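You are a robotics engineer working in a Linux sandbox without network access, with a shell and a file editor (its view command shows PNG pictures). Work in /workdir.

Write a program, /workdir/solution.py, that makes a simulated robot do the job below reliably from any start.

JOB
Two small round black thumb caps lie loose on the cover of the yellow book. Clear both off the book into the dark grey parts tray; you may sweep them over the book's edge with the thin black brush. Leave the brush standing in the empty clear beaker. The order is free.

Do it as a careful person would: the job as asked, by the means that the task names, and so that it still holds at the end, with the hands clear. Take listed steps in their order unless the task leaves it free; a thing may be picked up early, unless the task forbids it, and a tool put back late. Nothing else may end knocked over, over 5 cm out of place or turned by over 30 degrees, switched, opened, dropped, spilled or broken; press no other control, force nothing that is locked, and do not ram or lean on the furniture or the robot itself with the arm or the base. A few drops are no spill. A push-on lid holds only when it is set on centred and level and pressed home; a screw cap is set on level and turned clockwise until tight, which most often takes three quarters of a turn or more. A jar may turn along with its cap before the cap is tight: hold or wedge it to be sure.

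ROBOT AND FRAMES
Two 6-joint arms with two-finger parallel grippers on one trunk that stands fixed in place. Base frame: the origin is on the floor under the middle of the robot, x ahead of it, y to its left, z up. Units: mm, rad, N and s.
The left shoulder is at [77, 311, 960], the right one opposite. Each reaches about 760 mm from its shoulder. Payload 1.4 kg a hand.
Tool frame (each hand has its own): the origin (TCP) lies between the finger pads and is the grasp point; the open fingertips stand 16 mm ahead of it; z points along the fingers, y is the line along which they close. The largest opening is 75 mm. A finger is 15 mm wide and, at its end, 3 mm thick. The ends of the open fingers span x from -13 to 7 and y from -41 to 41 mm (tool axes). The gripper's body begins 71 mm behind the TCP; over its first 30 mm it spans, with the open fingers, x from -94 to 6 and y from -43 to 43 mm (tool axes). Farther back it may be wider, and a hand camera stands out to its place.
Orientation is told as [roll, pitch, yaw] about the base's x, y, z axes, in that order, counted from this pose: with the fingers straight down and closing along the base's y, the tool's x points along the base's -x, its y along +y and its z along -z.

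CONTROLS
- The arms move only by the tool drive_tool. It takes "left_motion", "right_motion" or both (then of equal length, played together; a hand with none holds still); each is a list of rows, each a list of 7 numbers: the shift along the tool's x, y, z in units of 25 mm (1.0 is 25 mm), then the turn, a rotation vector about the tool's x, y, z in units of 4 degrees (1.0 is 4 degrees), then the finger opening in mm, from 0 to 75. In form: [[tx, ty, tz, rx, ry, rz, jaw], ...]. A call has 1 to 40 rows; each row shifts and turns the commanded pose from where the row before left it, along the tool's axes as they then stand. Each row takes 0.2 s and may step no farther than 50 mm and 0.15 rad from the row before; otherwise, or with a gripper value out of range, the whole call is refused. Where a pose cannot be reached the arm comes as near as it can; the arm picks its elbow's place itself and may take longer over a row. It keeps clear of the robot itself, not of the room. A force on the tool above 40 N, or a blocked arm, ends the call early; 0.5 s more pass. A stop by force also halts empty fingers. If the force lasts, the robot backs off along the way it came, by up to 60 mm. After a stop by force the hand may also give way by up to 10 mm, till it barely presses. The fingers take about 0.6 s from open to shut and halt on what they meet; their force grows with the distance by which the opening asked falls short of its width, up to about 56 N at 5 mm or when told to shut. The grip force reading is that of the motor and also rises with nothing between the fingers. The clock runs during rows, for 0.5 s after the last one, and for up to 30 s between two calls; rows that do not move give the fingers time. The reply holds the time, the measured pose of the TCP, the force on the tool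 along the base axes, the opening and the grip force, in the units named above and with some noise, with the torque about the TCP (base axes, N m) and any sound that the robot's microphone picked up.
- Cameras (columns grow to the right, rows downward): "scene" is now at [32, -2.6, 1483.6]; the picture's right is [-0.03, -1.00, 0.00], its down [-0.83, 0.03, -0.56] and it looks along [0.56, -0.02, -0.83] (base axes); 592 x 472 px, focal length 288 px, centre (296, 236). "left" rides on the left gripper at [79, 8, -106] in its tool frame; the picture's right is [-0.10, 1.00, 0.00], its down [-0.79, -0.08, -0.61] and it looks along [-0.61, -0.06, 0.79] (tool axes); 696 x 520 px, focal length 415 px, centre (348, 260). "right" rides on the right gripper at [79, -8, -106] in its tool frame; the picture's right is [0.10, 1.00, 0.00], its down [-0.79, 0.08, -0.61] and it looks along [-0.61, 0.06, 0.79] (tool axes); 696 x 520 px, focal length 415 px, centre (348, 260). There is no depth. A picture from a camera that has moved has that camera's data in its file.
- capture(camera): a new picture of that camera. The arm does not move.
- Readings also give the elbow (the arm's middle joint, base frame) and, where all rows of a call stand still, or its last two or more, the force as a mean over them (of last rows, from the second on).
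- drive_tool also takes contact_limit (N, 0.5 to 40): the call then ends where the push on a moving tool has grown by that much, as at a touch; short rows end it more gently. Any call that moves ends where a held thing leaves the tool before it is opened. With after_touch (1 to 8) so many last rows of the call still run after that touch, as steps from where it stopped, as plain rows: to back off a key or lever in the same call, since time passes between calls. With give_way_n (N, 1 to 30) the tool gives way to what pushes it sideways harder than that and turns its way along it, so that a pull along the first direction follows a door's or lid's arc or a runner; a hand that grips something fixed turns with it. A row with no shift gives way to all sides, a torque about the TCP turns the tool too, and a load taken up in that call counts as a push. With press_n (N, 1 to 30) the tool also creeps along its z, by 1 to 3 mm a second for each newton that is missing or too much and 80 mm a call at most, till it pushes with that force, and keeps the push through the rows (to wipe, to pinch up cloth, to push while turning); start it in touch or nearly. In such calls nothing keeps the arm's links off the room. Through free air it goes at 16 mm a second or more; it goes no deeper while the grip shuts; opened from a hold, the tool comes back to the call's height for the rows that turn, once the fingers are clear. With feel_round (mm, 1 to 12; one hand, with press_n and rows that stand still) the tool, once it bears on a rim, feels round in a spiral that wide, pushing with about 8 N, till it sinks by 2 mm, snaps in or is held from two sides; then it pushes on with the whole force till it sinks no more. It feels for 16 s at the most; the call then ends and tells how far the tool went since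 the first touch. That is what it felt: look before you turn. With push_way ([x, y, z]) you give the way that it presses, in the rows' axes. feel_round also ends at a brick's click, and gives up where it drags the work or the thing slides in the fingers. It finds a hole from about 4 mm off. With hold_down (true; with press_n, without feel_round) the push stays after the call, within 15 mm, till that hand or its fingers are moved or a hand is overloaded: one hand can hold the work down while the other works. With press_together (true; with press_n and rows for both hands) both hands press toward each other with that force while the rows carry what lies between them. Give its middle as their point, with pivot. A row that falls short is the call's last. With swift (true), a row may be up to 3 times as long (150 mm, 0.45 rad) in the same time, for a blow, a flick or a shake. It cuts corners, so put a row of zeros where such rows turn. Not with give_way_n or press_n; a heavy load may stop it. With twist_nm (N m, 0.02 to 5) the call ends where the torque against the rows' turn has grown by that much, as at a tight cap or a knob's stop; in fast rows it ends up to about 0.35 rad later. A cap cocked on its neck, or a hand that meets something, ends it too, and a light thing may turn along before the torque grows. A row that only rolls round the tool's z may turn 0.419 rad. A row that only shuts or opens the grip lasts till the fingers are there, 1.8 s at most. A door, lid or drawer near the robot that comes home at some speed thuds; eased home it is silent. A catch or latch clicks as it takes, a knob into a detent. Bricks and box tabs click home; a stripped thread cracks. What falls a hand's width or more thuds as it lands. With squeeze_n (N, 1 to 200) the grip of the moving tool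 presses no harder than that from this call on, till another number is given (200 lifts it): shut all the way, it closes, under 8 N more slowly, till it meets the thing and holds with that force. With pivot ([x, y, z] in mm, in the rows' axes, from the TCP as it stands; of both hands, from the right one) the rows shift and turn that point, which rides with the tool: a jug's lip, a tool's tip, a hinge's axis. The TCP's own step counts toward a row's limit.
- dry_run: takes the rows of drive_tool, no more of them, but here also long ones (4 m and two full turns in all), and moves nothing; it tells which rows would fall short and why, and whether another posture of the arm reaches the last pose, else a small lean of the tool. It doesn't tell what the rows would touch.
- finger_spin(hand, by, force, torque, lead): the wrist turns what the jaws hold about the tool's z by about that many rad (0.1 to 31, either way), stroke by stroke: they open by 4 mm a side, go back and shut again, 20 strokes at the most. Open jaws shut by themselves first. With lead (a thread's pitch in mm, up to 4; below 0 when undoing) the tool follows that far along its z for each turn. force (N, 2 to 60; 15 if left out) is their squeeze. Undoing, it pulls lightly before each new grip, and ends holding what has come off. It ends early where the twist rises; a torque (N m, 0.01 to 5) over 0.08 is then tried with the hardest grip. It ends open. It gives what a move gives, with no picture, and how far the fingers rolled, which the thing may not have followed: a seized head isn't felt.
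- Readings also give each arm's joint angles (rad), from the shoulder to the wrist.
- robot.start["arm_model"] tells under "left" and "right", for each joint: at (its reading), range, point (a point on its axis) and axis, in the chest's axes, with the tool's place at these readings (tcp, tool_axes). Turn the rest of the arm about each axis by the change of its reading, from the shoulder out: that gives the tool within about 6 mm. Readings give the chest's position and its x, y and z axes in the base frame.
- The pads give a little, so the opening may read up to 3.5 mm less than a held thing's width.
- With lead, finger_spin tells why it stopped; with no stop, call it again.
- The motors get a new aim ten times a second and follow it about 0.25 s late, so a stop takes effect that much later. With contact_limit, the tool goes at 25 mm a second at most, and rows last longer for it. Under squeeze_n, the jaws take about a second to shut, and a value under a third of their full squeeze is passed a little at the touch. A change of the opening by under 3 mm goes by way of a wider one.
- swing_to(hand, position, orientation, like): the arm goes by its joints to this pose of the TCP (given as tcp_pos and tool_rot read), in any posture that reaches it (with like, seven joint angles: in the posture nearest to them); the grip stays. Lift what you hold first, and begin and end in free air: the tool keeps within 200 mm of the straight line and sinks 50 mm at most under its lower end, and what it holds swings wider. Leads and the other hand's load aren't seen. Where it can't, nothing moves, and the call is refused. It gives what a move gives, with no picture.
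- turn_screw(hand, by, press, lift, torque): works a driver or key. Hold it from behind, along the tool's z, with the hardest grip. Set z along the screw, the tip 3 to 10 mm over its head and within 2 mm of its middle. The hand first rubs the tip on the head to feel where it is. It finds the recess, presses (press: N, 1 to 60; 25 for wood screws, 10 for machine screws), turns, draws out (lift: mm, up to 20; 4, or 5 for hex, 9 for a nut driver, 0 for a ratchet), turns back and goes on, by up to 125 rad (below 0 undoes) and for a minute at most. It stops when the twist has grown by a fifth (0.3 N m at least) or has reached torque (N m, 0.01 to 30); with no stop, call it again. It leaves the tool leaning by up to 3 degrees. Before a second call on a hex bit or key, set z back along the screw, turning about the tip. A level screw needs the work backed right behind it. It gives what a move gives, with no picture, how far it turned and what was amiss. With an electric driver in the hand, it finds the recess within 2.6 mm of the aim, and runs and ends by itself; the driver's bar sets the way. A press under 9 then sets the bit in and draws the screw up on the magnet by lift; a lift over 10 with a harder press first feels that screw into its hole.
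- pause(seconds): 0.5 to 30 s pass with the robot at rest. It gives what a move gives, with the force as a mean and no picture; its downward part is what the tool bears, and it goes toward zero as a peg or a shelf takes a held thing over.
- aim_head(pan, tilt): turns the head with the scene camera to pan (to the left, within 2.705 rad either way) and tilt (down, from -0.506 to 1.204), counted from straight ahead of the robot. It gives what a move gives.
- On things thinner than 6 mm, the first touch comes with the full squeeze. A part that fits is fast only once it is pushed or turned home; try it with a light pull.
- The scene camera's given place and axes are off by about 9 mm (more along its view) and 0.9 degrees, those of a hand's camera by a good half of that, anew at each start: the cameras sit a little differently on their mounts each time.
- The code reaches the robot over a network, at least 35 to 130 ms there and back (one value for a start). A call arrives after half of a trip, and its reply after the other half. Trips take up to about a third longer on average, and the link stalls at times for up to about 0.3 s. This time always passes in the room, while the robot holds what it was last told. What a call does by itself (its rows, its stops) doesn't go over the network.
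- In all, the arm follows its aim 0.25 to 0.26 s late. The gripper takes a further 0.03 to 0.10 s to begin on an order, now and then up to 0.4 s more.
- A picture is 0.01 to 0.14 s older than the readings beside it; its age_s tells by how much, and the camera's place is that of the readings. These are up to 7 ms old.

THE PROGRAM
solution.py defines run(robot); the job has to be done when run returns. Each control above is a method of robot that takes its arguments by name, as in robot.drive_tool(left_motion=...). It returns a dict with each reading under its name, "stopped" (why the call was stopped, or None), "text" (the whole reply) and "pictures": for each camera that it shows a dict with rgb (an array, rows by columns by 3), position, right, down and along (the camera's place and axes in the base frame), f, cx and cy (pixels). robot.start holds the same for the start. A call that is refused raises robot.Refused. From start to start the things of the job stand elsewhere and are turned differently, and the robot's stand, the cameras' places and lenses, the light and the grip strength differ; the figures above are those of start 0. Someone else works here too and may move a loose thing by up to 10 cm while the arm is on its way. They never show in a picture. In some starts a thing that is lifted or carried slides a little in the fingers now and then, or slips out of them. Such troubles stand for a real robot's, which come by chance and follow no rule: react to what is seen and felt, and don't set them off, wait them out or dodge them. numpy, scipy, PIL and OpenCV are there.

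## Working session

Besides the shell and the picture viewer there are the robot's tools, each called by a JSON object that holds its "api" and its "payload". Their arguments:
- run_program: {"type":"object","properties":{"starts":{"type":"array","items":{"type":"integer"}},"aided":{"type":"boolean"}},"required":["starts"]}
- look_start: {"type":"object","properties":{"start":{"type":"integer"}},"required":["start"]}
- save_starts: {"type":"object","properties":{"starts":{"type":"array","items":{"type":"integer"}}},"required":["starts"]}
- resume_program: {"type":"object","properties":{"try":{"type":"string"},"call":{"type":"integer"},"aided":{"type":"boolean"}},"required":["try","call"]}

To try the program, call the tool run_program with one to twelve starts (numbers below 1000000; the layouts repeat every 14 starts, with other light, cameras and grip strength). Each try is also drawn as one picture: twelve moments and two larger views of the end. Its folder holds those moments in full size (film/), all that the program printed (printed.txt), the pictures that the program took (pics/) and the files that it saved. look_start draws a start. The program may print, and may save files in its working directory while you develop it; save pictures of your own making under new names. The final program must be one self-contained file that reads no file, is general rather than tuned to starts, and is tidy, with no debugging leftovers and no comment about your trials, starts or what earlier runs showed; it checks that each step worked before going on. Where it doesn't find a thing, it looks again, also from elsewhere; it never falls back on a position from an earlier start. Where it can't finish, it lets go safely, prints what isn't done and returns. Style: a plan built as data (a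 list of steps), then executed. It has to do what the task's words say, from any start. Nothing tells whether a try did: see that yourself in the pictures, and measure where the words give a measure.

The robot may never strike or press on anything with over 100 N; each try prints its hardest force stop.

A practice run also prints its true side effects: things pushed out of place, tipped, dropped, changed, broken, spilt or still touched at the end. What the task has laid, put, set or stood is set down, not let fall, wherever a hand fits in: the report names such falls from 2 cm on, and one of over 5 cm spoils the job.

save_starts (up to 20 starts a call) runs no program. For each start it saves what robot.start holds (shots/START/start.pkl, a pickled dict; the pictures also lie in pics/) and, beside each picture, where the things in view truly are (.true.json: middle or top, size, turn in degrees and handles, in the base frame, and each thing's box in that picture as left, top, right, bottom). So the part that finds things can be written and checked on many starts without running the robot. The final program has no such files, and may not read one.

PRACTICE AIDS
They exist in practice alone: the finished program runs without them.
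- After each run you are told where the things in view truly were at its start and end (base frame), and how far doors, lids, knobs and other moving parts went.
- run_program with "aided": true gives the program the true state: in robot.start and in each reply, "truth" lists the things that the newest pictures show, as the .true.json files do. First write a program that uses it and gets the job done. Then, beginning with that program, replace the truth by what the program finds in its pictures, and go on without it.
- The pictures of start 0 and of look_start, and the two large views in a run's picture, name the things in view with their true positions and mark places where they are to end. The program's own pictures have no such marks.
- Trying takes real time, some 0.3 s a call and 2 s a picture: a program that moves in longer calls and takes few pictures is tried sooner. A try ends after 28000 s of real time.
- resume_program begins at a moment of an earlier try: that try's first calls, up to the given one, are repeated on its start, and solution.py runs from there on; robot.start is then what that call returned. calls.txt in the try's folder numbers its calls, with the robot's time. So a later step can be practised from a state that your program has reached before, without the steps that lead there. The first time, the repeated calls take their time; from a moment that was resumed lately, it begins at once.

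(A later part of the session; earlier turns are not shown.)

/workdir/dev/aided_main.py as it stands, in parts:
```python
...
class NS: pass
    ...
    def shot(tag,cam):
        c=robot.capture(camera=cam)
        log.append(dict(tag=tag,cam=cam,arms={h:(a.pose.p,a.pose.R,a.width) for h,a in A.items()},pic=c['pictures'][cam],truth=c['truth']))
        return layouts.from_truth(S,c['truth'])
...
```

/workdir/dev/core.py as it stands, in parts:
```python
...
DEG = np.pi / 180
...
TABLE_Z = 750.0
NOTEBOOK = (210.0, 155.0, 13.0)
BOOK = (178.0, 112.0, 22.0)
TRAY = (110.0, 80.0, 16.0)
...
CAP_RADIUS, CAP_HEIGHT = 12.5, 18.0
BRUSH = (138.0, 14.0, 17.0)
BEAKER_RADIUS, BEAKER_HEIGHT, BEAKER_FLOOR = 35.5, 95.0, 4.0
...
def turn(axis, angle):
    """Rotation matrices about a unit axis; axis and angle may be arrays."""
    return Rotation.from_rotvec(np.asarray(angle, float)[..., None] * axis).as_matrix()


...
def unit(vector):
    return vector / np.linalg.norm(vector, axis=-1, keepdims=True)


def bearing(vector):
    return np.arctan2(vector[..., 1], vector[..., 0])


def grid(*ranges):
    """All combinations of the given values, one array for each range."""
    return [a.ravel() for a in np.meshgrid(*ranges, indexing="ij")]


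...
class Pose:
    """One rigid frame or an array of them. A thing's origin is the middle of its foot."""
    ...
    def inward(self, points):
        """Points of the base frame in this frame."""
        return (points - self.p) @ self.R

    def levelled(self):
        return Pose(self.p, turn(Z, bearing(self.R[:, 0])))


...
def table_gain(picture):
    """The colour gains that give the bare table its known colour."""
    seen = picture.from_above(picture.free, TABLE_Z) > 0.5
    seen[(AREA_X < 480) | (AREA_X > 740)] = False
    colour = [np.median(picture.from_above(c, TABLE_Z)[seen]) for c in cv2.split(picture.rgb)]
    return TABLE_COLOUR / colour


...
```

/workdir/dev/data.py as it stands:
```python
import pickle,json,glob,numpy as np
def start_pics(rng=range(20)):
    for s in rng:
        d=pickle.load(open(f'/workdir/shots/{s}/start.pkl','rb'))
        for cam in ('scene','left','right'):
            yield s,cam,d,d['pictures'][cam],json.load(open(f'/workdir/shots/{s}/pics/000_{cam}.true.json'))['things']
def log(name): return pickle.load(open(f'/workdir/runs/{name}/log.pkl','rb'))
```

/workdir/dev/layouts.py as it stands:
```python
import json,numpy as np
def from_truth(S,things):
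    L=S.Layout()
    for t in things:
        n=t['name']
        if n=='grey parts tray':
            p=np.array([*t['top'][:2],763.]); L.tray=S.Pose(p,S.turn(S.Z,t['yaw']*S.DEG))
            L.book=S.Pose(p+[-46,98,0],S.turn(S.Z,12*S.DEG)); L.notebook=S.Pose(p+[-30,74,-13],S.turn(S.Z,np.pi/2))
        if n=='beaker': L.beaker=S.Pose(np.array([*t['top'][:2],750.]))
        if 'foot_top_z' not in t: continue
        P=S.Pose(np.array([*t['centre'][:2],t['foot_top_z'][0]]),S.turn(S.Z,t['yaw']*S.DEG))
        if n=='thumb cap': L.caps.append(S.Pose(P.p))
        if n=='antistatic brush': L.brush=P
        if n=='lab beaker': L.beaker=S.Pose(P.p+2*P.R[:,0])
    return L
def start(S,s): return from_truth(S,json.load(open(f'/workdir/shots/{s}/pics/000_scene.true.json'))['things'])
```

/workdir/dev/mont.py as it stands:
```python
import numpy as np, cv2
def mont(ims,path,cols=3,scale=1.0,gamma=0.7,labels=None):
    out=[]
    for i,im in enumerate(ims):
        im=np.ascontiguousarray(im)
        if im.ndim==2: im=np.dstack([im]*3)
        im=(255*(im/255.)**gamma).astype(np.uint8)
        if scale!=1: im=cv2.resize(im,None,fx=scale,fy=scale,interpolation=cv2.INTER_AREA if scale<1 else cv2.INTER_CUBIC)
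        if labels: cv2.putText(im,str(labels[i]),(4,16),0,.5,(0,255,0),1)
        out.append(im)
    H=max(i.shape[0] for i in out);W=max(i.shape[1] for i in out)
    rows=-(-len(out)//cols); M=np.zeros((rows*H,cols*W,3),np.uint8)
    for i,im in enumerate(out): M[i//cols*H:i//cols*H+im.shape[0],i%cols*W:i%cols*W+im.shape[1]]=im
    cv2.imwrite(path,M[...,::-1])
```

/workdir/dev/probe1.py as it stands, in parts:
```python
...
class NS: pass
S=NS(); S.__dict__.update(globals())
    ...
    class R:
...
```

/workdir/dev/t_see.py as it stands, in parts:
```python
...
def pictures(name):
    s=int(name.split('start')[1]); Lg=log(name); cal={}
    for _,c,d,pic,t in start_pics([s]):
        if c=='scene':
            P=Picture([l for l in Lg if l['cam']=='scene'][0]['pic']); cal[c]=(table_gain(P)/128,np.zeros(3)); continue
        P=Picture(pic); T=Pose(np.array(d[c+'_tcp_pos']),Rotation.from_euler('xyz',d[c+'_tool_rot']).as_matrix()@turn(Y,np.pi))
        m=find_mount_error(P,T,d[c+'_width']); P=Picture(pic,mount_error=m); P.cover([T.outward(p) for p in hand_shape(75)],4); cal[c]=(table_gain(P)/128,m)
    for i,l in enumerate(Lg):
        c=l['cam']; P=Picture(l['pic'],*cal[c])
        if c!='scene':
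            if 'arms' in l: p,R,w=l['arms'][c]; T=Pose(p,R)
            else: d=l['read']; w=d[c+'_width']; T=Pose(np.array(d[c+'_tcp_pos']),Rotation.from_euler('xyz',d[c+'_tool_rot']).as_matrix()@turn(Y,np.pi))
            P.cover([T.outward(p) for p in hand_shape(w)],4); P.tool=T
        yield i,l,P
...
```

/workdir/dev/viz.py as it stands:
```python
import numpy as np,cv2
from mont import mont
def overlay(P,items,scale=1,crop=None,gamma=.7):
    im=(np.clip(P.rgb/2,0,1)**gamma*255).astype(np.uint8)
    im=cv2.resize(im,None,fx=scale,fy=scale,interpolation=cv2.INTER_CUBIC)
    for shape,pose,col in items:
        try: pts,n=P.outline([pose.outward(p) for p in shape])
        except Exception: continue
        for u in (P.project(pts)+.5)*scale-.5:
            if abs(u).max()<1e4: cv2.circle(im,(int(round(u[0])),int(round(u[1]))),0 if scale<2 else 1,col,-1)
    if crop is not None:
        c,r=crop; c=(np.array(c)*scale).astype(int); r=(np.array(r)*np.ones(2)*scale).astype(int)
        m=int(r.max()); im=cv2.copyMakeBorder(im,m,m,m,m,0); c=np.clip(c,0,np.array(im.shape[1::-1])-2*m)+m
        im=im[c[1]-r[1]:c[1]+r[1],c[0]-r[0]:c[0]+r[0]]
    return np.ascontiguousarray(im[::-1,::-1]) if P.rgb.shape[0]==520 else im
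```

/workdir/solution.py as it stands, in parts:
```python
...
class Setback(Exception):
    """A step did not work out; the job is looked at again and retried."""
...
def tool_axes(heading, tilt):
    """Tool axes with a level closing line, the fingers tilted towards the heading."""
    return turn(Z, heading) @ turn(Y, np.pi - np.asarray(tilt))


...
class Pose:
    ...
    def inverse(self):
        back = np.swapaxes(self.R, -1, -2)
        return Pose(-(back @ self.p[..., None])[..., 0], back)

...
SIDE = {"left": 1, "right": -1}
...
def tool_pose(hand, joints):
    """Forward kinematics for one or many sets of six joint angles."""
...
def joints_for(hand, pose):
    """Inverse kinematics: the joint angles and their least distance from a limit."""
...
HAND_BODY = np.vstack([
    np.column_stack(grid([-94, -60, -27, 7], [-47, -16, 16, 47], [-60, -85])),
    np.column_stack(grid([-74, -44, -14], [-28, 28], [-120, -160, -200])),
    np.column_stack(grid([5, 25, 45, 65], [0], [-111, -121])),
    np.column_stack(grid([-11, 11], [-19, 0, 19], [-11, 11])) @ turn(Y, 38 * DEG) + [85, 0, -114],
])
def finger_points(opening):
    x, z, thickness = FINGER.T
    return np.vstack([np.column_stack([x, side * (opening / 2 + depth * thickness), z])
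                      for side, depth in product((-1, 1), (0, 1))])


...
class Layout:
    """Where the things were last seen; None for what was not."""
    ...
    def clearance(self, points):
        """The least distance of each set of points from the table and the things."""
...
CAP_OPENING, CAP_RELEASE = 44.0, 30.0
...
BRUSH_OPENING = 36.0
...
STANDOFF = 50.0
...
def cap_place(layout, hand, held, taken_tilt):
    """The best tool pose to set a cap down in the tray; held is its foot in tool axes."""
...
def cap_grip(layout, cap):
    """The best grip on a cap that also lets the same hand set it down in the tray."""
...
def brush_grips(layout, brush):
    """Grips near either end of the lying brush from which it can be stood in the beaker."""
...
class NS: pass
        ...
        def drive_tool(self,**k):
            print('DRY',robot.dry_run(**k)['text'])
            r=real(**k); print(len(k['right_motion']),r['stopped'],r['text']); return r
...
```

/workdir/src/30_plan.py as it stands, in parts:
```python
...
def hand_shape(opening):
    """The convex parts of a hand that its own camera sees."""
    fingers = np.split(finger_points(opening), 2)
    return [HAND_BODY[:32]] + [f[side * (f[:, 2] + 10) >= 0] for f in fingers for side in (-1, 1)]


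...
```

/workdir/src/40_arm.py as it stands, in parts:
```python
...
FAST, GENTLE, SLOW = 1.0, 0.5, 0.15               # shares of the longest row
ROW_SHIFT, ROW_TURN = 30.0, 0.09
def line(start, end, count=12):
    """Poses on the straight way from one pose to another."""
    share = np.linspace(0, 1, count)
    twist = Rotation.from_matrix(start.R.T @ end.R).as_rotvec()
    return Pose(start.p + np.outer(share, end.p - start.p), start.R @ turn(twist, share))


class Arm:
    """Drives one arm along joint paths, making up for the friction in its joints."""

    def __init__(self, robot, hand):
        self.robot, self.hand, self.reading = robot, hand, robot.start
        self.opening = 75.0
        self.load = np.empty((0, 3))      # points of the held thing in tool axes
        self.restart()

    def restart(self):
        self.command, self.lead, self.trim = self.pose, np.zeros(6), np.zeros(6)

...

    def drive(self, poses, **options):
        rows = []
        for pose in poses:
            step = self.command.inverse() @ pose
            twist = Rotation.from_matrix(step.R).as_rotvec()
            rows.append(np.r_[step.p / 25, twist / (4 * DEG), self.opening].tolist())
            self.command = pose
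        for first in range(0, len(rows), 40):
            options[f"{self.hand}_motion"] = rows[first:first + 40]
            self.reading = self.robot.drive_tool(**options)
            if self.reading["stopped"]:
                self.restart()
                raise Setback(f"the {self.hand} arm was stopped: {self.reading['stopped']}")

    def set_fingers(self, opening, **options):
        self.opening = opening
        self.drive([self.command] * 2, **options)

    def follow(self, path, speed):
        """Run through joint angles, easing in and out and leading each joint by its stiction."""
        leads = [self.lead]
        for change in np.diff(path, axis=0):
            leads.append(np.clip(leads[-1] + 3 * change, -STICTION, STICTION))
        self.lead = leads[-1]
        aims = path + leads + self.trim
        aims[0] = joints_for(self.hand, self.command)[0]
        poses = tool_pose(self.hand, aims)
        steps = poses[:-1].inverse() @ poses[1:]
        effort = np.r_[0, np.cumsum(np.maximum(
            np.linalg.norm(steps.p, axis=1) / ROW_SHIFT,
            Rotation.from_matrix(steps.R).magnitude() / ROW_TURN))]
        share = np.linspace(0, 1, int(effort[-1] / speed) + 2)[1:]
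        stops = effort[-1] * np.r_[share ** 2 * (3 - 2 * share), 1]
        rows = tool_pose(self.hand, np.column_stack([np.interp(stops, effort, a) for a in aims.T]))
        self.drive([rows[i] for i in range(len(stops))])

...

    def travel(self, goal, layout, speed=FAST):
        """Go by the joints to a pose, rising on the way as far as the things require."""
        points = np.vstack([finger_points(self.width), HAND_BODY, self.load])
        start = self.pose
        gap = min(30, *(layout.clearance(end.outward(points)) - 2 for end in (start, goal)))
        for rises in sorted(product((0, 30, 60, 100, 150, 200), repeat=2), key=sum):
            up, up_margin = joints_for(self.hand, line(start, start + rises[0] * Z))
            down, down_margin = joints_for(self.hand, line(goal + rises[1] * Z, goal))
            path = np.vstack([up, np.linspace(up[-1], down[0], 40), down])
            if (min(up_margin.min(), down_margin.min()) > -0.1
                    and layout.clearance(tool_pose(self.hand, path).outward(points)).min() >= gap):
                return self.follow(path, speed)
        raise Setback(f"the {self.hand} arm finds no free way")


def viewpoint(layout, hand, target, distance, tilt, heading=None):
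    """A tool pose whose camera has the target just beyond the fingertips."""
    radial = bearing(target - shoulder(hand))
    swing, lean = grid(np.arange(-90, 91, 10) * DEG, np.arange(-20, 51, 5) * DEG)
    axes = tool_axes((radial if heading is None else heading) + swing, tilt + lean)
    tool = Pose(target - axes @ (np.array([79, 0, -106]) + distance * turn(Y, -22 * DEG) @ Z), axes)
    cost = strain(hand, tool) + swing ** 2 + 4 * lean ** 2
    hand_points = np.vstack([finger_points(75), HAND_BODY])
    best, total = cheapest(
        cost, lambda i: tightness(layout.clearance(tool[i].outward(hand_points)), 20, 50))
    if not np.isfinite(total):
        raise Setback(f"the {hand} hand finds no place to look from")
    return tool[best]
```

```bash
cd /workdir && cat src/50_see.py
```

```text
# ---------------------------------------------------------------- shapes

def block(length, width, low, high, corner=1.0, middle=0.0):
    """Corner points of a box with rounded upright edges."""
    angle = (np.arange(24) + 0.5) * np.pi / 12
    outward = np.column_stack([np.cos(angle), np.sin(angle)])
    ring = np.sign(outward) * [length / 2 - corner, width / 2 - corner] + corner * outward
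    return np.vstack([np.column_stack([ring + [middle, 0], np.full(24, z)]) for z in (low, high)])


def lathed(*profile):
    """Points of a round body, from pairs of radius and height."""
    ring = turn(Z, np.arange(32) * np.pi / 16) @ X
    return np.vstack([radius * ring + height * Z for radius, height in profile])


# A shape is a list of convex parts.
CAP_SHAPE = [lathed((CAP_RADIUS, 0), (11.6, 3.5), (9.2, 6.8), (3.5, 9.7)),
             lathed((3.5, 9), (3.5, 15)),
             lathed((8.4, 14.5), (8.6, 17), (7.6, CAP_HEIGHT))]
BRUSH_SHAPE = [block(104, 9, 0.5, 5.5, 3, -17), block(40, 13, 0, 6, 4, 49), block(30, 9, 6, 17, 1, 49)]
TRAY_SHAPE = [block(*TRAY[:2], 0, TRAY[2], 8)]
FINGERTIP = np.array([(4.4, 3.4, 17.3), (4.4, 0.6, 17.3), (-6.3, 0.6, 17.3), (-15.8, 0.6, 8),
                      (-20, 0.6, 1.7), (5.6, 7.5, -11.5)])
RIM_SHAPE = [lathed((BEAKER_RADIUS, 0))]

# ---------------------------------------------------------------- seeing

TABLE_COLOUR = np.array([1.0, 0.81, 0.75])
YELLOW, GREEN, GREY = (0.9, 0.72, 0.17), (0.27, 0.46, 0.26), (0.42, 0.42, 0.42)
CELL = 2.0
AREA_X, AREA_Y = np.arange(360, 880, CELL), np.arange(-560, 560, CELL)
AREA = np.column_stack(grid(AREA_X, AREA_Y, [0.0]))
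STEP_EDGE = np.array([-1, -1, -1, -1, 0, 1, 1, 1, 1]) / 4
LINE_EDGE = np.array([1, 1, 1, 0, 0, -1, -1.3, -1.4, -1.3, -1, 0, 0, 1, 1, 1]) / 6
DOUBT = np.array([30, 30, 6, 2 * DEG, 2 * DEG, 20 * DEG])   # of a resting thing's place and turn


def blur(image, sigma):
    return cv2.GaussianBlur(image, (0, 0), sigma)


def sample(image, pixels, outside=0.0):
    return map_coordinates(image, [pixels[..., 1], pixels[..., 0]], order=1, cval=outside)


class Picture:
    """A picture with its camera, and the part of it that the robot's hands leave free."""

    def __init__(self, shot, gain=1 / 128, mount_error=np.zeros(3)):
        self.rgb = (shot["rgb"] * gain).astype(np.float32)
        self.value = self.rgb[..., :2].mean(axis=2)
        axes = np.column_stack([shot["right"], shot["down"], shot["along"]])
        self.camera = Pose(shot["position"] + axes @ mount_error, axes)
        self.focal, self.centre = shot["f"], np.array([shot["cx"], shot["cy"]]) - 0.5
        self.free = np.ones_like(self.value)

    def project(self, points):
        local = self.camera.inward(points)
        return local[..., :2] / np.maximum(local[..., 2:], 1) * self.focal + self.centre

    def cover(self, parts, margin):
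        for part in parts:
            hull = cv2.convexHull(self.project(part).astype(np.int32))
            cv2.fillConvexPoly(self.free, hull, 0)
            cv2.polylines(self.free, [hull], True, 0, 2 * margin)

    def at_height(self, point, height):
        """Where the line of sight through a point meets a level plane."""
        sight = point - self.camera.p
        return point + sight * (height - point[2]) / sight[2]

    def from_above(self, image, height):
        """An image mapped onto a level plane over the table."""
        return sample(image, self.project(AREA + height * Z)).reshape(len(AREA_X), -1)

    def likeness(self, colour, spread):
        """How much each pixel is like a colour, in light or in shade."""
        rgb = blur(self.rgb, 1) + 0.01
        total = rgb.sum(axis=2)
        hue = np.linalg.norm(rgb / total[..., None] - np.divide(colour, sum(colour)), axis=2)
        return np.exp(-(hue / spread) ** 4 - (np.log(total / sum(colour)) / 0.8) ** 4).astype(np.float32)

    def darkness(self, width):
        """How much darker than their surroundings the marks up to some width are."""
        size = int(width * self.focal / (self.camera.p[2] - TABLE_Z) + 2) | 1
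        smooth = blur(self.value, 0.6) + 0.1
        return 1 - smooth / cv2.morphologyEx(smooth, cv2.MORPH_CLOSE, np.ones((size, size)))

    def outline(self, parts):
        """Points on the silhouette of convex parts, and their outward normals in the picture."""
        hulls = [ConvexHull(self.project(part)) for part in parts]
        points, normals = [], []
        for part, hull in zip(parts, hulls):
            loop = np.r_[hull.vertices, hull.vertices[0]]
            sides = np.diff(hull.points[loop], axis=0)
            way = np.r_[0, np.cumsum(np.linalg.norm(sides, axis=1))]
            stops = np.arange(0, way[-1], sum(h.area for h in hulls) / 160)
            on_part = np.column_stack([np.interp(stops, way, axis) for axis in part[loop].T])
            normal = unit(sides[np.searchsorted(way, stops, "right") - 1, ::-1] * [1, -1])
            beyond = np.column_stack([self.project(on_part) + 2 * normal, np.ones(len(stops))])
            exposed = np.all([(beyond @ h.equations.T).max(axis=1) > 0 for h in hulls], axis=0)
            points.append(on_part[exposed])
            normals.append(normal[exposed])
        return np.vstack(points), np.vstack(normals)

    def candidates(self, image, height, outside, band, yaws=(0,), count=1, where=True):
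        """The best places for a flat template, given by the distance outside it."""
        plane = self.from_above(image * self.free, height)
        span = np.arange(-140, 141, CELL)
        offsets = np.column_stack(grid(span, span, [0]))
        scores = []
        for yaw in yaws:
            distance = outside(Pose(np.zeros(3), turn(Z, yaw)), offsets).reshape(len(span), -1)
            inner, outer = distance <= 0, (distance > 0) & (distance < band)
            scores.append(cv2.filter2D(plane, -1, inner / inner.sum() - outer / outer.sum(),
                                       borderType=cv2.BORDER_CONSTANT).ravel())
        score, best_yaw = np.max(scores, axis=0) * where, np.argmax(scores, axis=0)
        for _ in range(count):
            best = np.argmax(score)
            if score[best] > 0:
                yield Pose(AREA[best] + height * Z, turn(Z, yaws[best_yaw[best]])), score[best]
            score[np.linalg.norm(AREA - AREA[best], axis=1) < 15] = 0

    def nearby(self, shape, pose, reach):
        """The pose, shifted to where a dark shape stands out best."""
        points, normals = (a[::3] for a in self.outline([pose.outward(part) for part in shape]))
        across, along = np.linspace(-reach, reach, 41), np.linspace(-18, 18, 7)
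        shifts = (np.column_stack(grid(across, across, along))
                  @ np.vstack([self.camera.R.T[:2], unit(pose.p - self.camera.p)]))
        probes = self.project(points + shifts[:, None])
        inner, outer = (sample(self.value, probes + side * normals) for side in (-3, 3))
        contrast = np.clip((outer - inner) / (outer + inner + 0.1), -0.25, 0.25)
        return pose + shifts[np.argmax((contrast * sample(self.free, probes)).sum(axis=1))]

    def fit(self, shape, pose, image=None, edge=STEP_EDGE, doubt=DOUBT):
        """Pull a shape onto the edges of an image; also give the share of its outline found."""
        image = self.value if image is None else image
        change, fitted = np.zeros(6), pose
        for span in (8, 6, 4, 3, 3):
            points, normals = self.outline([fitted.outward(part) for part in shape])
            pixels = self.project(points)
            offsets = np.arange(-span - 4, span + 4.1, 0.5)
            probes = pixels[:, None] + offsets[:, None] * normals[:, None]
            profile = sample(image, probes)
            response = correlate1d(profile, edge) / (profile.mean(axis=1, keepdims=True) + 0.1)
            peaks = (response == maximum_filter1d(response, 5)) & (np.abs(offsets) <= span)
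            merit = peaks * np.clip(response - 0.08, 0, 0.3) / (1 + (offsets / span) ** 2)
            miss = offsets[np.argmax(merit, axis=1)]
            found = (merit.max(axis=1) > 0) & (sample(self.free, probes).min(axis=1) > 0.5)
            slant = -np.sum(normals * (pixels - self.centre), axis=1)
            pull = (np.column_stack([self.focal * normals, slant]) @ self.camera.R.T
                    / self.camera.inward(points)[:, 2:])
            slope = np.hstack([pull, np.cross(points - fitted.p, pull)])
            weighted = slope.T * (0.3 * found / (1 + (3 * miss / span) ** 2) ** 2)
            change += np.linalg.solve(weighted @ slope + np.diag(doubt ** -2),
                                      weighted @ miss - change / doubt ** 2)
            fitted = Pose(pose.p + change[:3], turn(change[3:], 1) @ pose.R)
        return fitted, np.mean(found & (np.abs(miss) <= 1.5))
```

```bash
cd /workdir && cat > src/50_see.py <<'EOF'
# ---------------------------------------------------------------- how the things look

def block(length, width, low, high, corner=1.0, middle=0.0):
    """Corner points of a box with rounded upright edges."""
    angle = (np.arange(16) + 0.5) * np.pi / 8
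    outward = np.column_stack([np.cos(angle), np.sin(angle)])
    ring = np.sign(outward) * [length / 2 - corner, width / 2 - corner] + corner * outward
    return np.vstack([np.column_stack([ring + [middle, 0], np.full(16, z)]) for z in (low, high)])


def lathed(*profile):
    """Points of a round body, from pairs of radius and height."""
    ring = turn(Z, np.arange(32) * np.pi / 16) @ X
    return np.vstack([radius * ring + height * Z for radius, height in profile])


@dataclass
class Look:
    """A thing's convex parts, and the channel of a picture in which it is darker than the rest."""
    parts: list
    channel: str = "value"
    contrast: float = 0.25      # what counts as a clear edge
    line: bool = False          # only its outline is dark


CAP_LOOK = Look([lathed((CAP_RADIUS, 0), (11.6, 3.5), (9.2, 6.8), (3.5, 9.7)),
                 lathed((3.5, 9), (3.5, 15)),
                 lathed((8.4, 14.5), (8.6, 17), (7.6, CAP_HEIGHT))])
BRUSH_LOOK = Look([block(104, 9, 0.5, 5.5, 3, -17), block(40, 13, 0, 6, 4, 49),
                   block(30, 9, 6, BRUSH[2], 1, 49)], contrast=0.4)
TRAY_LOOK = Look([block(*TRAY[:2], 0, TRAY[2], 8)], "not_grey")
BOOK_LOOK = Look([block(*BOOK[:2], BOOK[2] - 1, BOOK[2])], "not_yellow", 0.5)
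NOTEBOOK_LOOK = Look([block(*NOTEBOOK[:2], NOTEBOOK[2] - 1, NOTEBOOK[2])], "not_green", 0.5)
BEAKER_LOOK = Look([lathed((BEAKER_RADIUS - 0.7, BEAKER_HEIGHT - 0.7))], contrast=0.07, line=True)
FINGERTIP = np.array([(4.4, 3.4, 17.3), (4.4, 0.6, 17.3), (-6.3, 0.6, 17.3), (-15.8, 0.6, 8),
                      (-20, 0.6, 1.7), (5.6, 7.5, -11.5)])

# ---------------------------------------------------------------- pictures

TABLE_COLOUR = np.array([1.0, 0.81, 0.75])
STEP_EDGE = np.array([-1, -1, -1, -1, 0, 1, 1, 1, 1]) / 4
LINE_EDGE = np.array([1, 1, 1, 0, 0, -1, -1.3, -1.4, -1.3, -1, 0, 0, 1, 1, 1]) / 6
RESTING = np.array([30, 30, 10, 2 * DEG, 2 * DEG, 20 * DEG])    # doubt about a place and turn


def blur(image, sigma):
    return cv2.GaussianBlur(image, (0, 0), sigma)


def sample(image, pixels):
    return map_coordinates(image, [pixels[..., 1], pixels[..., 0]], order=1)


def ramp(value, low, high):
    return np.clip((value - low) / (high - low), 0, 1)


class Picture:
    """A picture with its camera, and the part of it that nothing known hides."""

    def __init__(self, shot, gain, mount_error):
        self.rgb = blur((shot["rgb"] * gain).astype(np.float32), 0.5)
        red, green, blue = cv2.split(self.rgb)
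        value = (red + green) / 2
        warmth = blur(np.maximum(red, green) - blue, 1)
        self.channels = {"value": value,
                         "not_grey": 3 * np.maximum(warmth, 0) + np.maximum(value - 0.6, 0) + 0.1,
                         "not_yellow": ramp(warmth, 0.6, 0.3),
                         "not_green": ramp((green - red) / (value + 0.1), 0.35, 0.05)}
        self.free = np.ones_like(value)
        self.free[[0, -1]] = self.free[:, [0, -1]] = 0
        axes = np.column_stack([shot["right"], shot["down"], shot["along"]])
        self.camera = Pose(shot["position"] + axes @ mount_error, axes)
        self.focal, self.centre = shot["f"], np.array([shot["cx"], shot["cy"]]) - 0.5

    def project(self, points):
        local = self.camera.inward(points)
        return local[..., :2] / np.maximum(local[..., 2:], 1) * self.focal + self.centre

    def shows(self, points):
        return sample(self.free, self.project(np.atleast_2d(points))) > 0.5

    def cover(self, pose, parts, margin=4):
        for part in parts:
            hull = cv2.convexHull(self.project(pose.outward(part)).astype(np.int32))
            cv2.fillConvexPoly(self.free, hull, 0)
            cv2.polylines(self.free, [hull], True, 0, 2 * margin)

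    def at_height(self, point, height):
        """Where the line of sight through a point meets a level plane."""
        sight = point - self.camera.p
        return point + sight * (height - point[2]) / sight[2]

    def outline(self, look, pose, count):
        """Points on a thing's silhouette, and their outward normals in the picture."""
        parts = [pose.outward(part) for part in look.parts]
        hulls = [ConvexHull(self.project(part), qhull_options="QJ") for part in parts]
        spacing = sum(hull.area for hull in hulls) / count
        points, normals = [], []
        for part, hull in zip(parts, hulls):
            loop = np.r_[hull.vertices, hull.vertices[0]]
            sides = np.diff(hull.points[loop], axis=0)
            way = np.r_[0, np.cumsum(np.linalg.norm(sides, axis=1))]
            stops = np.arange(0, way[-1] - spacing / 2, spacing)
            on_part = np.column_stack([np.interp(stops, way, axis) for axis in part[loop].T])
            normal = unit(sides[np.searchsorted(way, stops, "right") - 1, ::-1] * [1, -1])
            beyond = np.column_stack([self.project(on_part) + normal, np.ones(len(stops))])
            exposed = np.all([(beyond @ h.equations.T).max(axis=1) > 0 for h in hulls], axis=0)
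            points.append(on_part[exposed])
            normals.append(normal[exposed])
        return np.vstack(points), np.vstack(normals)

    def scores(self, look, pose, reach):
        """How clearly a thing's outline shows, up to 1, for each shift of so many pixels."""
        def windows(image, pixels):
            size = (2 * reach + 1,) * 2
            return np.array([cv2.getRectSubPix(image, size, pixel) for pixel in pixels.tolist()])

        points, normals = self.outline(look, pose, 48)
        pixels = np.clip(self.project(points), -reach, np.add(self.free.shape[::-1], reach))
        image = self.channels[look.channel]
        straddle = np.clip(1200 / np.linalg.norm(pose.p - self.camera.p), 1.2, 2.5)
        inner, outer = (windows(image, pixels + side * straddle * normals) for side in (-1, 1))
        if look.line:
            inner, outer = windows(image, pixels), np.minimum(inner, outer)
        clearness = np.clip((outer - inner) / (outer + inner + 0.1) / look.contrast, -1, 1)
        return np.mean(clearness * windows(self.free, pixels), axis=0)

    def search(self, look, poses, reach):
        """The best of the poses, each shifted across the view by up to reach, and its score."""
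        best, best_score = None, 0
        for pose in poses:
            sight = self.camera.inward(pose.p)
            if sight[2] > max(50, *np.abs(sight[:2]) - reach):
                scale = sight[2] / self.focal
                pixels = int(reach / scale)
                _, score, _, place = cv2.minMaxLoc(self.scores(look, pose, pixels))
                if score > best_score:
                    shift = self.camera.R[:, :2] @ np.subtract(place, pixels) * scale
                    best, best_score = pose + shift, score
        return best, best_score

    def fit(self, look, pose, doubt=RESTING):
        """Pull a thing's outline onto the edges in the picture; give its pose and score."""
        change, fitted = np.zeros(6), pose
        for span in (7, 5, 4, 3, 3):
            points, normals = self.outline(look, fitted, 160)
            pixels = self.project(points)
            offsets = np.arange(-span - 4, span + 4.1, 0.5)
            probes = pixels[:, None] + offsets[:, None] * normals[:, None]
            profile = sample(self.channels[look.channel], probes)
            response = (correlate1d(profile, LINE_EDGE if look.line else STEP_EDGE)
                        / (profile.mean(axis=1, keepdims=True) + 0.1))
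            peaks = (response == maximum_filter1d(response, 5)) & (np.abs(offsets) <= span)
            merit = peaks * np.clip(response - 0.08, 0, 0.3) / (1 + (offsets / span) ** 2)
            miss = offsets[np.argmax(merit, axis=1)]
            found = (merit.max(axis=1) > 0) & (sample(self.free, probes).min(axis=1) > 0.5)
            slant = -np.sum(normals * (pixels - self.centre), axis=1)
            pull = (np.column_stack([self.focal * normals, slant]) @ self.camera.R.T
                    / self.camera.inward(points)[:, 2:])
            slope = np.hstack([pull, np.cross(points - fitted.p, pull)])
            weighted = slope.T * (0.3 * found / (1 + (3 * miss / span) ** 2) ** 2)
            change += np.linalg.solve(weighted @ slope + np.diag(doubt ** -2),
                                      weighted @ miss - change / doubt ** 2)
            fitted = Pose(pose.p + change[:3], turn(change[3:], 1) @ pose.R)
        return fitted, self.scores(look, fitted, 0).item()

    def find(self, look, poses, reach, least_score, doubt=RESTING):
        """A thing's pose near one of the given ones, or None where it doesn't show."""
        rough, _ = self.search(look, poses, reach)
        if rough is None:
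            return None
        away = unit(rough.p - self.camera.p)
        rough, _ = self.search(look, [rough + step * away for step in np.arange(-18, 19, 6)], 8)
        pose, score = self.fit(look, rough, doubt)
        DBG.append((look, pose, score))
        return pose if score >= least_score else None


DBG=[]
EOF
cat > src/60_find.py <<'EOF'
# ---------------------------------------------------------------- finding the things

WORK_AREA = np.array([620.0, 0.0, TABLE_Z]), (200, 480)     # its middle, half its depth and width
HALF_TURN = np.arange(-90, 90, 7.5) * DEG


def table_gain(picture):
    """The colour gains that give the bare table its known colour."""
    middle, (depth, width) = WORK_AREA
    spots = middle + np.column_stack(grid(range(-depth, depth, 8), range(-width, width, 8), [0]))
    pixels = picture.project(spots[picture.shows(spots)])
    red, green, blue = colours = np.array([sample(c, pixels) for c in cv2.split(picture.rgb)])
    bare = (red > 0.5) & (green > 0.6 * red) & (green < 0.87 * red) & (blue > 0.75 * green)
    return TABLE_COLOUR / np.median(colours[:, bare], axis=1) if bare.sum() > 100 else np.ones(3)


def find_mount_error(picture, tool, opening):
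    """How far a hand camera sits from its given place, judged by the fingertips it shows."""
    tips = Look([(FINGERTIP + opening / 2 * Y) * [1, side, 1] for side in (-1, 1)], contrast=0.15)
    seen = picture.find(tips, [tool + step * unit(tool.p - picture.camera.p)
                               for step in range(-20, 21, 4)],
                        14, 0.45, doubt=np.r_[[20] * 3, [0.4 * DEG] * 3])
    return seen and (tool.p - seen.p) @ picture.camera.R


def find_anywhere(picture, look, area, yaws, least_score):
    """Search an area for a thing that rests at the height of the area's middle."""
    middle, extent = area
    tile = np.linalg.norm(middle - picture.camera.p) / 7
    steps = [np.arange(-n, n + 1) * tile for n in np.round(np.divide(extent, tile))]
    poses = [Pose(middle + [x, y, 0], turn(Z, yaw)) for x, y, yaw in product(*steps, yaws)]
    pose, _ = picture.search(look, poses, tile / 2)
    if pose is not None:
        pose = set_down(picture, look, pose, middle[2])
        ends = [pose @ Pose(np.zeros(3), turn(Z, end)) for end in (0, np.pi)]
        pose = picture.find(look, ends, 10, least_score)
    return pose and set_down(picture, look, pose, middle[2])


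def set_down(picture, look, pose, height):
    """The pose, moved along the line of sight until the thing rests level at a height."""
    rise = look.parts[0][:, 2].mean()
    return Pose(picture.at_height(pose.p + rise * pose.R[:, 2], height + rise) - rise * Z,
                pose.R).levelled()


EOF
./mk
python3 - <<'EOF'
s=open('dev/t_see.py').read()
s=s.replace("Picture([l for l in Lg if l['cam']=='scene'][0]['pic'])","Picture([l for l in Lg if l['cam']=='scene'][0]['pic'],1/128,np.zeros(3))").replace("Picture(pic);","Picture(pic,1/128,np.zeros(3));").replace("Picture(pic,mount_error=m)","Picture(pic,1/128,m)")
s=s.replace("P.cover([T.outward(p) for p in hand_shape(75)],4)","P.cover(T,hand_shape(75))").replace("P.cover([T.outward(p) for p in hand_shape(w)],4)","P.cover(T,hand_shape(w))")
open('dev/t_see.py','w').write(s)
s=open('dev/viz.py').read()
s=s.replace("P.outline([pose.outward(p) for p in shape])","P.outline(shape,pose,120)")
open('dev/viz.py','w').write(s)
EOF
cat > dev/t_head.py <<'EOF'
from t_see import *
def heads():
    for name in ('004_start0','004_start7','004_start10','004_start12','008_start2','008_start4'):
        for i,l,P in pictures(name):
            if l['cam']=='scene' and i<4: yield int(name.split('start')[1]),P
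    for s,c,d,pic,t in start_pics():
        if c=='scene': yield s,Picture(pic,table_gain(Picture(pic,1/128,np.zeros(3)))/128,np.zeros(3))
for k,(s,P) in enumerate(heads()):
    if k%2!=int(sys.argv[1]): continue
    L=layouts.start(S,s); o=f'{k:2d} {s:2d}'; t=time.time()
    for nm,look,area,yaws,T in (('bo',BOOK_LOOK,(WORK_AREA[0]+13*Z,WORK_AREA[1]),HALF_TURN,L.book),('no',NOTEBOOK_LOOK,(L.book.p-13*Z,(50,50)),HALF_TURN,L.notebook),('tr',TRAY_LOOK,(L.book.p,(180,180)),HALF_TURN,L.tray),('br',BRUSH_LOOK,WORK_AREA,HALF_TURN,L.brush),('be',BEAKER_LOOK,WORK_AREA,[0],L.beaker)):
        free=P.free.copy(); r=find_anywhere(P,look,area,yaws,-1); sc=S.DBG[-1][2]; sc2=0
        if nm in('tr','br','be'): P.cover(r,look.parts,3); find_anywhere(P,look,area,yaws,-1); sc2=S.DBG[-1][2]; P.free=free
        o+=f' |{nm} '+'%4.0f %4.0f %3.0f  %.2f %.2f'%(*(r.p-T.p)[:2],((bearing(r.R[:,0])-bearing(T.R[:,0]))/DEG+90)%(360 if nm=='br' else 180)-90,sc,sc2)
    print(o,'%.1fs'%(time.time()-t),flush=True)
EOF
./py dev/t_see.py; (./py dev/t_head.py 0 > /tmp/a.txt & ./py dev/t_head.py 1 > /tmp/b.txt; wait); sort -n /tmp/a.txt /tmp/b.txt
```

```text
[[ -0.7   0.5  -1.6   3.4  -3.8  -0.1  -1.9  -2.7   0.2  -3.4  -2.9   1.4  -3.8   5.3   4.9  -2.7  -1.4   2.6  -1.9   2.8   2.6   2.8   0.7   5.8  -5.   -0.7  -0.9  -4.3  -0.5  -2.6  -0.6   0.5
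    1.1  -3.   -2.6  -0.1   1.3  -3.2  -1.3  -0.1]
 [  6.6   1.9  -5.6   2.7   1.8  -1.4   3.6   0.7  -1.6   1.8  -1.8   1.1  -6.6  -1.1  -1.5  -4.7  -3.5  -3.3   0.1   6.2  -5.8   3.5  -1.9   4.5  -5.1   1.6   2.7   8.7  -3.2  -5.6   1.4   2.1
    1.3   2.1   3.2   8.    2.2  -9.5   5.2  -4.3]
 [ -7.6  -1.8  -2.5  -1.2   6.9   1.1  -2.3   6.6  -5.9  -5.1  -2.7  -2.6  -1.4  -6.   -5.1   5.   -6.   -6.8   3.1   0.9 -11.   -7.5  -4.8  -6.6  -3.2   9.9   4.9  17.  -11.6  -3.3  -2.6  -5.6
    0.4  -1.2  15.1   1.8   5.2  -1.2  -7.   -7. ]]
 0  0 |bo   -8    4   3  0.80 0.00 |no  -97    5  -3  0.22 0.00 |tr   -2    4  -0  1.00 0.50 |br   -0    1   1  1.00 0.66 |be -109  632  -1  0.01 0.01 5.2s
 1  7 |bo  313 -753  75  0.93 0.00 |no  -93   14  -3  0.23 0.00 |tr    6   10  -2  0.99 0.64 |br   -1   10  -1  1.00 0.77 |be -156 -368   0  0.10 0.10 4.1s
 2 10 |bo   13   -9   2  0.91 0.00 |no  -73   -5  -7  0.25 0.00 |tr   17   -9  -1  1.00 0.72 |br   15   -7  -0  1.00 0.75 |be   15   -7   1  0.47 0.13 3.7s
 3 12 |bo    5    9   2  0.81 0.00 |no  -83   11  -5  0.23 0.00 |tr    8    8  -0  1.00 0.73 |br    5    6  -1  0.99 0.73 |be    4    7   2  0.63 0.21 5.6s
 4  2 |bo   -1   -0   2  0.87 0.00 |no  -88    3  -6  0.25 0.00 |tr    4   -1   0  1.00 0.69 |br    4   -3   0  1.00 0.70 |be    4   -4   1  0.82 0.01 3.8s
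 5  2 |bo   -7   -2   3  0.88 0.00 |no   -0   -4   0  0.33 0.00 |tr   -2   -3   0  0.99 0.53 |br   -3   -3  -0  1.00 0.65 |be   -2   -3   2  0.73 0.00 4.6sTraceback (most recent call last):
  File "/workdir/dev/t_head.py", line 13, in <module>
    if nm in('tr','br','be'): P.cover(r,look.parts,3); find_anywhere(P,look,area,yaws,-1); sc2=S.DBG[-1][2]; P.free=free
                              ~~~~~~~^^^^^^^^^^^^^^^^
  File "/workdir/dev/core.py", line 542, in cover
    hull = cv2.convexHull(self.project(pose.outward(part)).astype(np.int32))
                                       ^^^^^^^^^^^^
AttributeError: 'NoneType' object has no attribute 'outward'
Traceback (most recent call last):
  File "/workdir/dev/t_head.py", line 13, in <module>
    if nm in('tr','br','be'): P.cover(r,look.parts,3); find_anywhere(P,look,area,yaws,-1); sc2=S.DBG[-1][2]; P.free=free
                              ~~~~~~~^^^^^^^^^^^^^^^^
  File "/workdir/dev/core.py", line 542, in cover
    hull = cv2.convexHull(self.project(pose.outward(part)).astype(np.int32))
                                       ^^^^^^^^^^^^
AttributeError: 'NoneType' object has no attribute 'outward'
```

```bash
cd /workdir && sed -i 's/"not_yellow": ramp(warmth, 0.6, 0.3)/"not_yellow": ramp(np.minimum(red, green) - blue, 0.45, 0.2)/' src/50_see.py && ./mk && cat > dev/t_rim.py <<'EOF'
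from t_see import *
def heads():
    for name in ('004_start0','004_start7','004_start10','004_start12','008_start2','008_start4'):
        for i,l,P in pictures(name):
            if l['cam']=='scene' and i<4: yield int(name.split('start')[1]),P
            if i>3: break
    for s,c,d,pic,t in start_pics():
        if c=='scene': yield s,Picture(pic,table_gain(Picture(pic,1/128,np.zeros(3)))/128,np.zeros(3))
if __name__=='__main__':
  ims=[];lab=[]
  for k,(s,P) in enumerate(heads()):
    L=layouts.start(S,s); ims.append(overlay(P,[],4,(P.project(L.beaker.p+60*Z),32),1)); lab.append(f'{k} s{s}')
  mont(ims,'pics/m.png',7,1,.8,lab)
EOF
./py dev/t_rim.py
```

```text
Traceback (most recent call last):
  File "/workdir/dev/t_rim.py", line 12, in <module>
    L=layouts.start(S,s); ims.append(overlay(P,[],4,(P.project(L.beaker.p+60*Z),32),1)); lab.append(f'{k} s{s}')
                                                               ^^^^^^^^^^
AttributeError: 'NoneType' object has no attribute 'p'
```

View /workdir/pics/m.png

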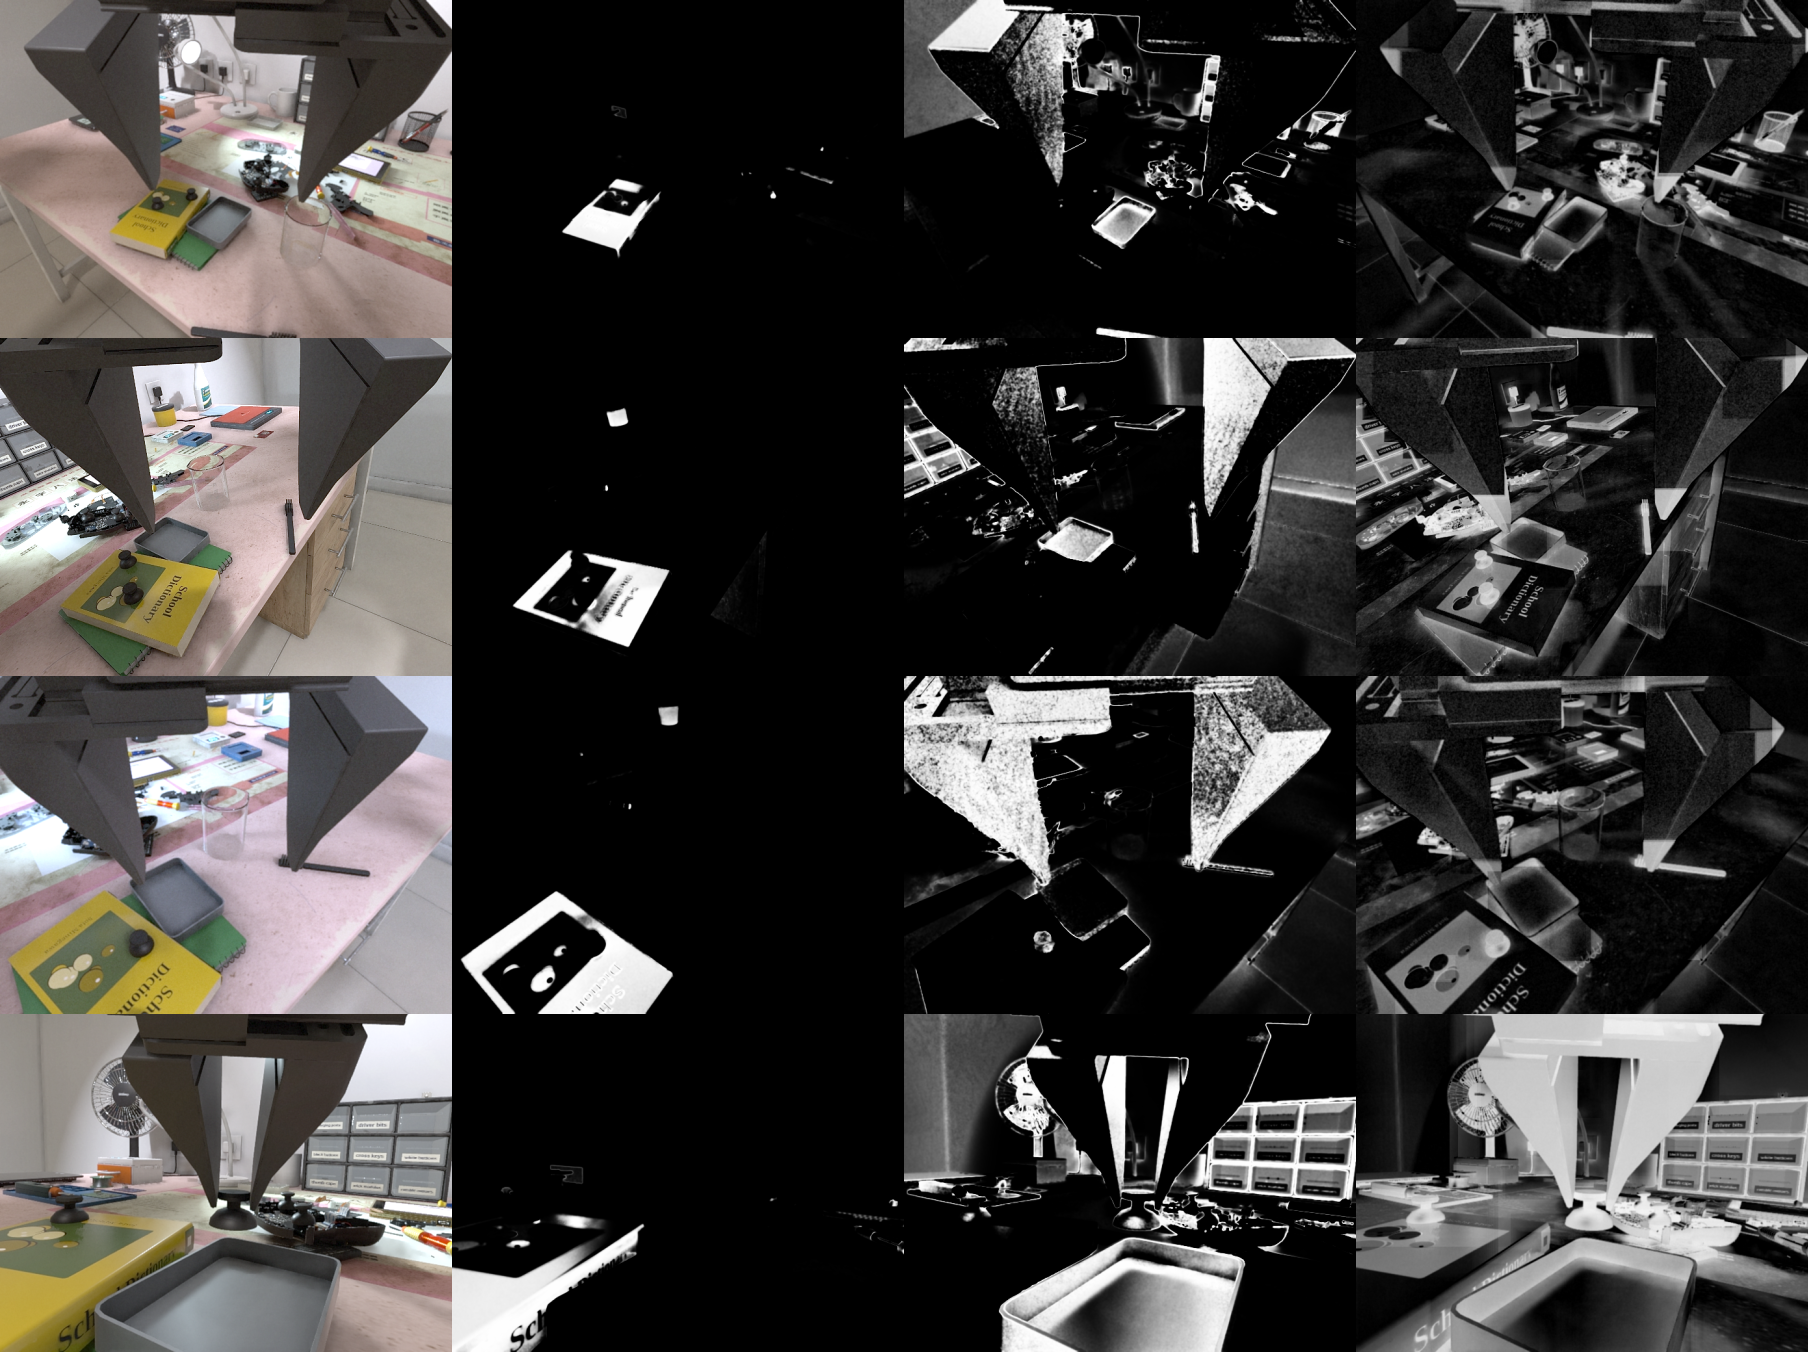

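```bash
cd /workdir && python3 - <<'EOF'
s=open('src/40_arm.py').read()
a=s.index('    def drive('); b=s.index('    def set_fingers')
s=s[:a]+'''    def drive(self, poses, **options):
        rows = []
        for pose in poses:
            way = line(self.command, pose, int(effort(self.command, pose) / 1.6) + 2)
            steps = way[:-1].inverse() @ way[1:]
            rows += np.column_stack([steps.p / 25, Rotation.from_matrix(steps.R).as_rotvec() / (4 * DEG),
                                     np.full(len(steps.p), self.opening)]).tolist()
            self.command = pose
        for first in range(0, len(rows), 40):
            options[f"{self.hand}_motion"] = rows[first:first + 40]
            self.reading = self.robot.drive_tool(**options)
            if self.reading["stopped"] or "out of reach" in self.reading["text"]:
                self.restart()
                raise Setback(self.reading["stopped"] or f"the {self.hand} arm fell short")

'''+s[b:]
s=s.replace('''        steps = poses[:-1].inverse() @ poses[1:]
        effort = np.r_[0, np.cumsum(np.maximum(
            np.linalg.norm(steps.p, axis=1) / ROW_SHIFT,
            Rotation.from_matrix(steps.R).magnitude() / ROW_TURN))]
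        share = np.linspace(0, 1, int(effort[-1] / speed) + 2)[1:]
        stops = effort[-1] * np.r_[share ** 2 * (3 - 2 * share), 1]
        rows = tool_pose(self.hand, np.column_stack([np.interp(stops, effort, a) for a in aims.T]))
''','''        way = np.r_[0, np.cumsum(effort(poses[:-1], poses[1:]))]
        share = np.linspace(0, 1, int(way[-1] / speed) + 2)[1:]
        stops = way[-1] * np.r_[share ** 2 * (3 - 2 * share), 1]
        rows = tool_pose(self.hand, np.column_stack([np.interp(stops, way, a) for a in aims.T]))
''')
s=s.replace('''class Arm:''','''def effort(start, end):
    """How many rows at full speed a step takes."""
    step = start.inverse() @ end
    return np.maximum(np.linalg.norm(step.p, axis=-1) / ROW_SHIFT,
                      Rotation.from_matrix(step.R).magnitude() / ROW_TURN)


class Arm:''')
a=s.index('    def travel('); b=s.index('def viewpoint')
s=s[:a]+'''    def travel(self, goal, layout, speed=FAST, ample=45):
        """Go by the joints to a pose, rising and arching as far as the things require."""
        points = np.vstack([finger_points(max(self.width, self.opening)), HAND_BODY, self.load])
        start, arch = self.pose, np.outer(np.sin(np.linspace(0, np.pi, 40)), [0, -1, 0, 0, 0, 0])
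        for first, last, middle in sorted(product((0, 15, 35, 70, 120, 200), repeat=3), key=sum):
            up, up_margin = joints_for(self.hand, line(start, start + first * Z))
            down, down_margin = joints_for(self.hand, line(goal + last * Z, goal))
            if min(up_margin.min(), down_margin.min()) < min(-0.05, up_margin[0]):
                continue
            path = np.vstack([up, np.linspace(up[-1], down[0], 40) + arch * middle / 400, down])
            swept = tool_pose(self.hand, path).outward(points)
            gaps = layout.clearance(swept)
            needed = np.min([gaps[end] - 2 + 0.2 * np.abs(swept - swept[end]).max(axis=(1, 2))
                             for end in (0, -1)], axis=0)
            if np.all(gaps >= np.minimum(needed, ample)):
                return self.follow(path, speed)
        raise Setback(f"the {self.hand} arm finds no free way")


'''+s[b:]
open('src/40_arm.py','w').write(s)
EOF
cat > dev/collect.py <<'EOF'


import sys,pickle; sys.path.insert(0,'/workdir/dev')
import layouts
np.set_printoptions(precision=1,suppress=True,linewidth=170)
class NS: pass
S=NS(); S.__dict__.update(globals())
def run(robot):
    log=[]
    try: go(robot,log)
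    finally: pickle.dump(log,open('log.pkl','wb'))
def go(robot,log):
    A={h:Arm(robot,h) for h in SIDE}
    park={h:Pose(np.array([280.,450*SIDE[h],1000]),tool_axes(0,.3)) for h in SIDE}
    def shot(tag,cam):
        c=robot.capture(camera=cam)
        log.append(dict(tag=tag,cam=cam,arms={h:(a.pose.p,a.pose.R,a.width) for h,a in A.items()},pic=c['pictures'][cam],truth=c['truth']))
        return layouts.from_truth(S,c['truth'])
    L=Layout()
    for h,a in A.items(): a.travel(park[h],L); shot('park',h)
    robot.aim_head(pan=0,tilt=.9); L=shot('head','scene')
    robot.aim_head(pan=-.1,tilt=.45); shot('head2','scene')
    c=min(L.caps,key=lambda c:c.p[0]); g=cap_grip(replace(L,caps=[x for x in L.caps if x is not c]),c); a=A[g.hand]; h=g.hand
    a.travel(viewpoint(L,h,(L.book.p+L.tray.p)/2,300,10*DEG),L); shot('stack',h)
    a.opening=CAP_OPENING
    a.travel(g.tool+STANDOFF*Z,L); shot('cap_above',h)
    tool,cost=cap_place(L,h,g.tool.inward(c.p),np.arccos(-g.tool.R[2,2])); a.opening=17
    a.travel(tool+50*Z,L); shot('tray_above',h)
    a.opening=75; a.travel(park[h],L)
    o=A['left']; o.travel(viewpoint(L,'left',L.beaker.p+60*Z,480,45*DEG,-75*DEG),L); shot('watch','left'); o.travel(park['left'],L)
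    a=A['right']; h='right'
    a.travel(viewpoint(L,h,L.beaker.p+95*Z,200,25*DEG),L); shot('beaker',h)
    b=L.brush; L.brush=None
    g=brush_grips(L,b)[0]
    a.opening=BRUSH_OPENING
    a.travel(g.tool+STANDOFF*Z,L); shot('brush_above',h)
EOF
cat src/[1-4]*.py dev/collect.py > solution.py
```

```text
(no output)
```

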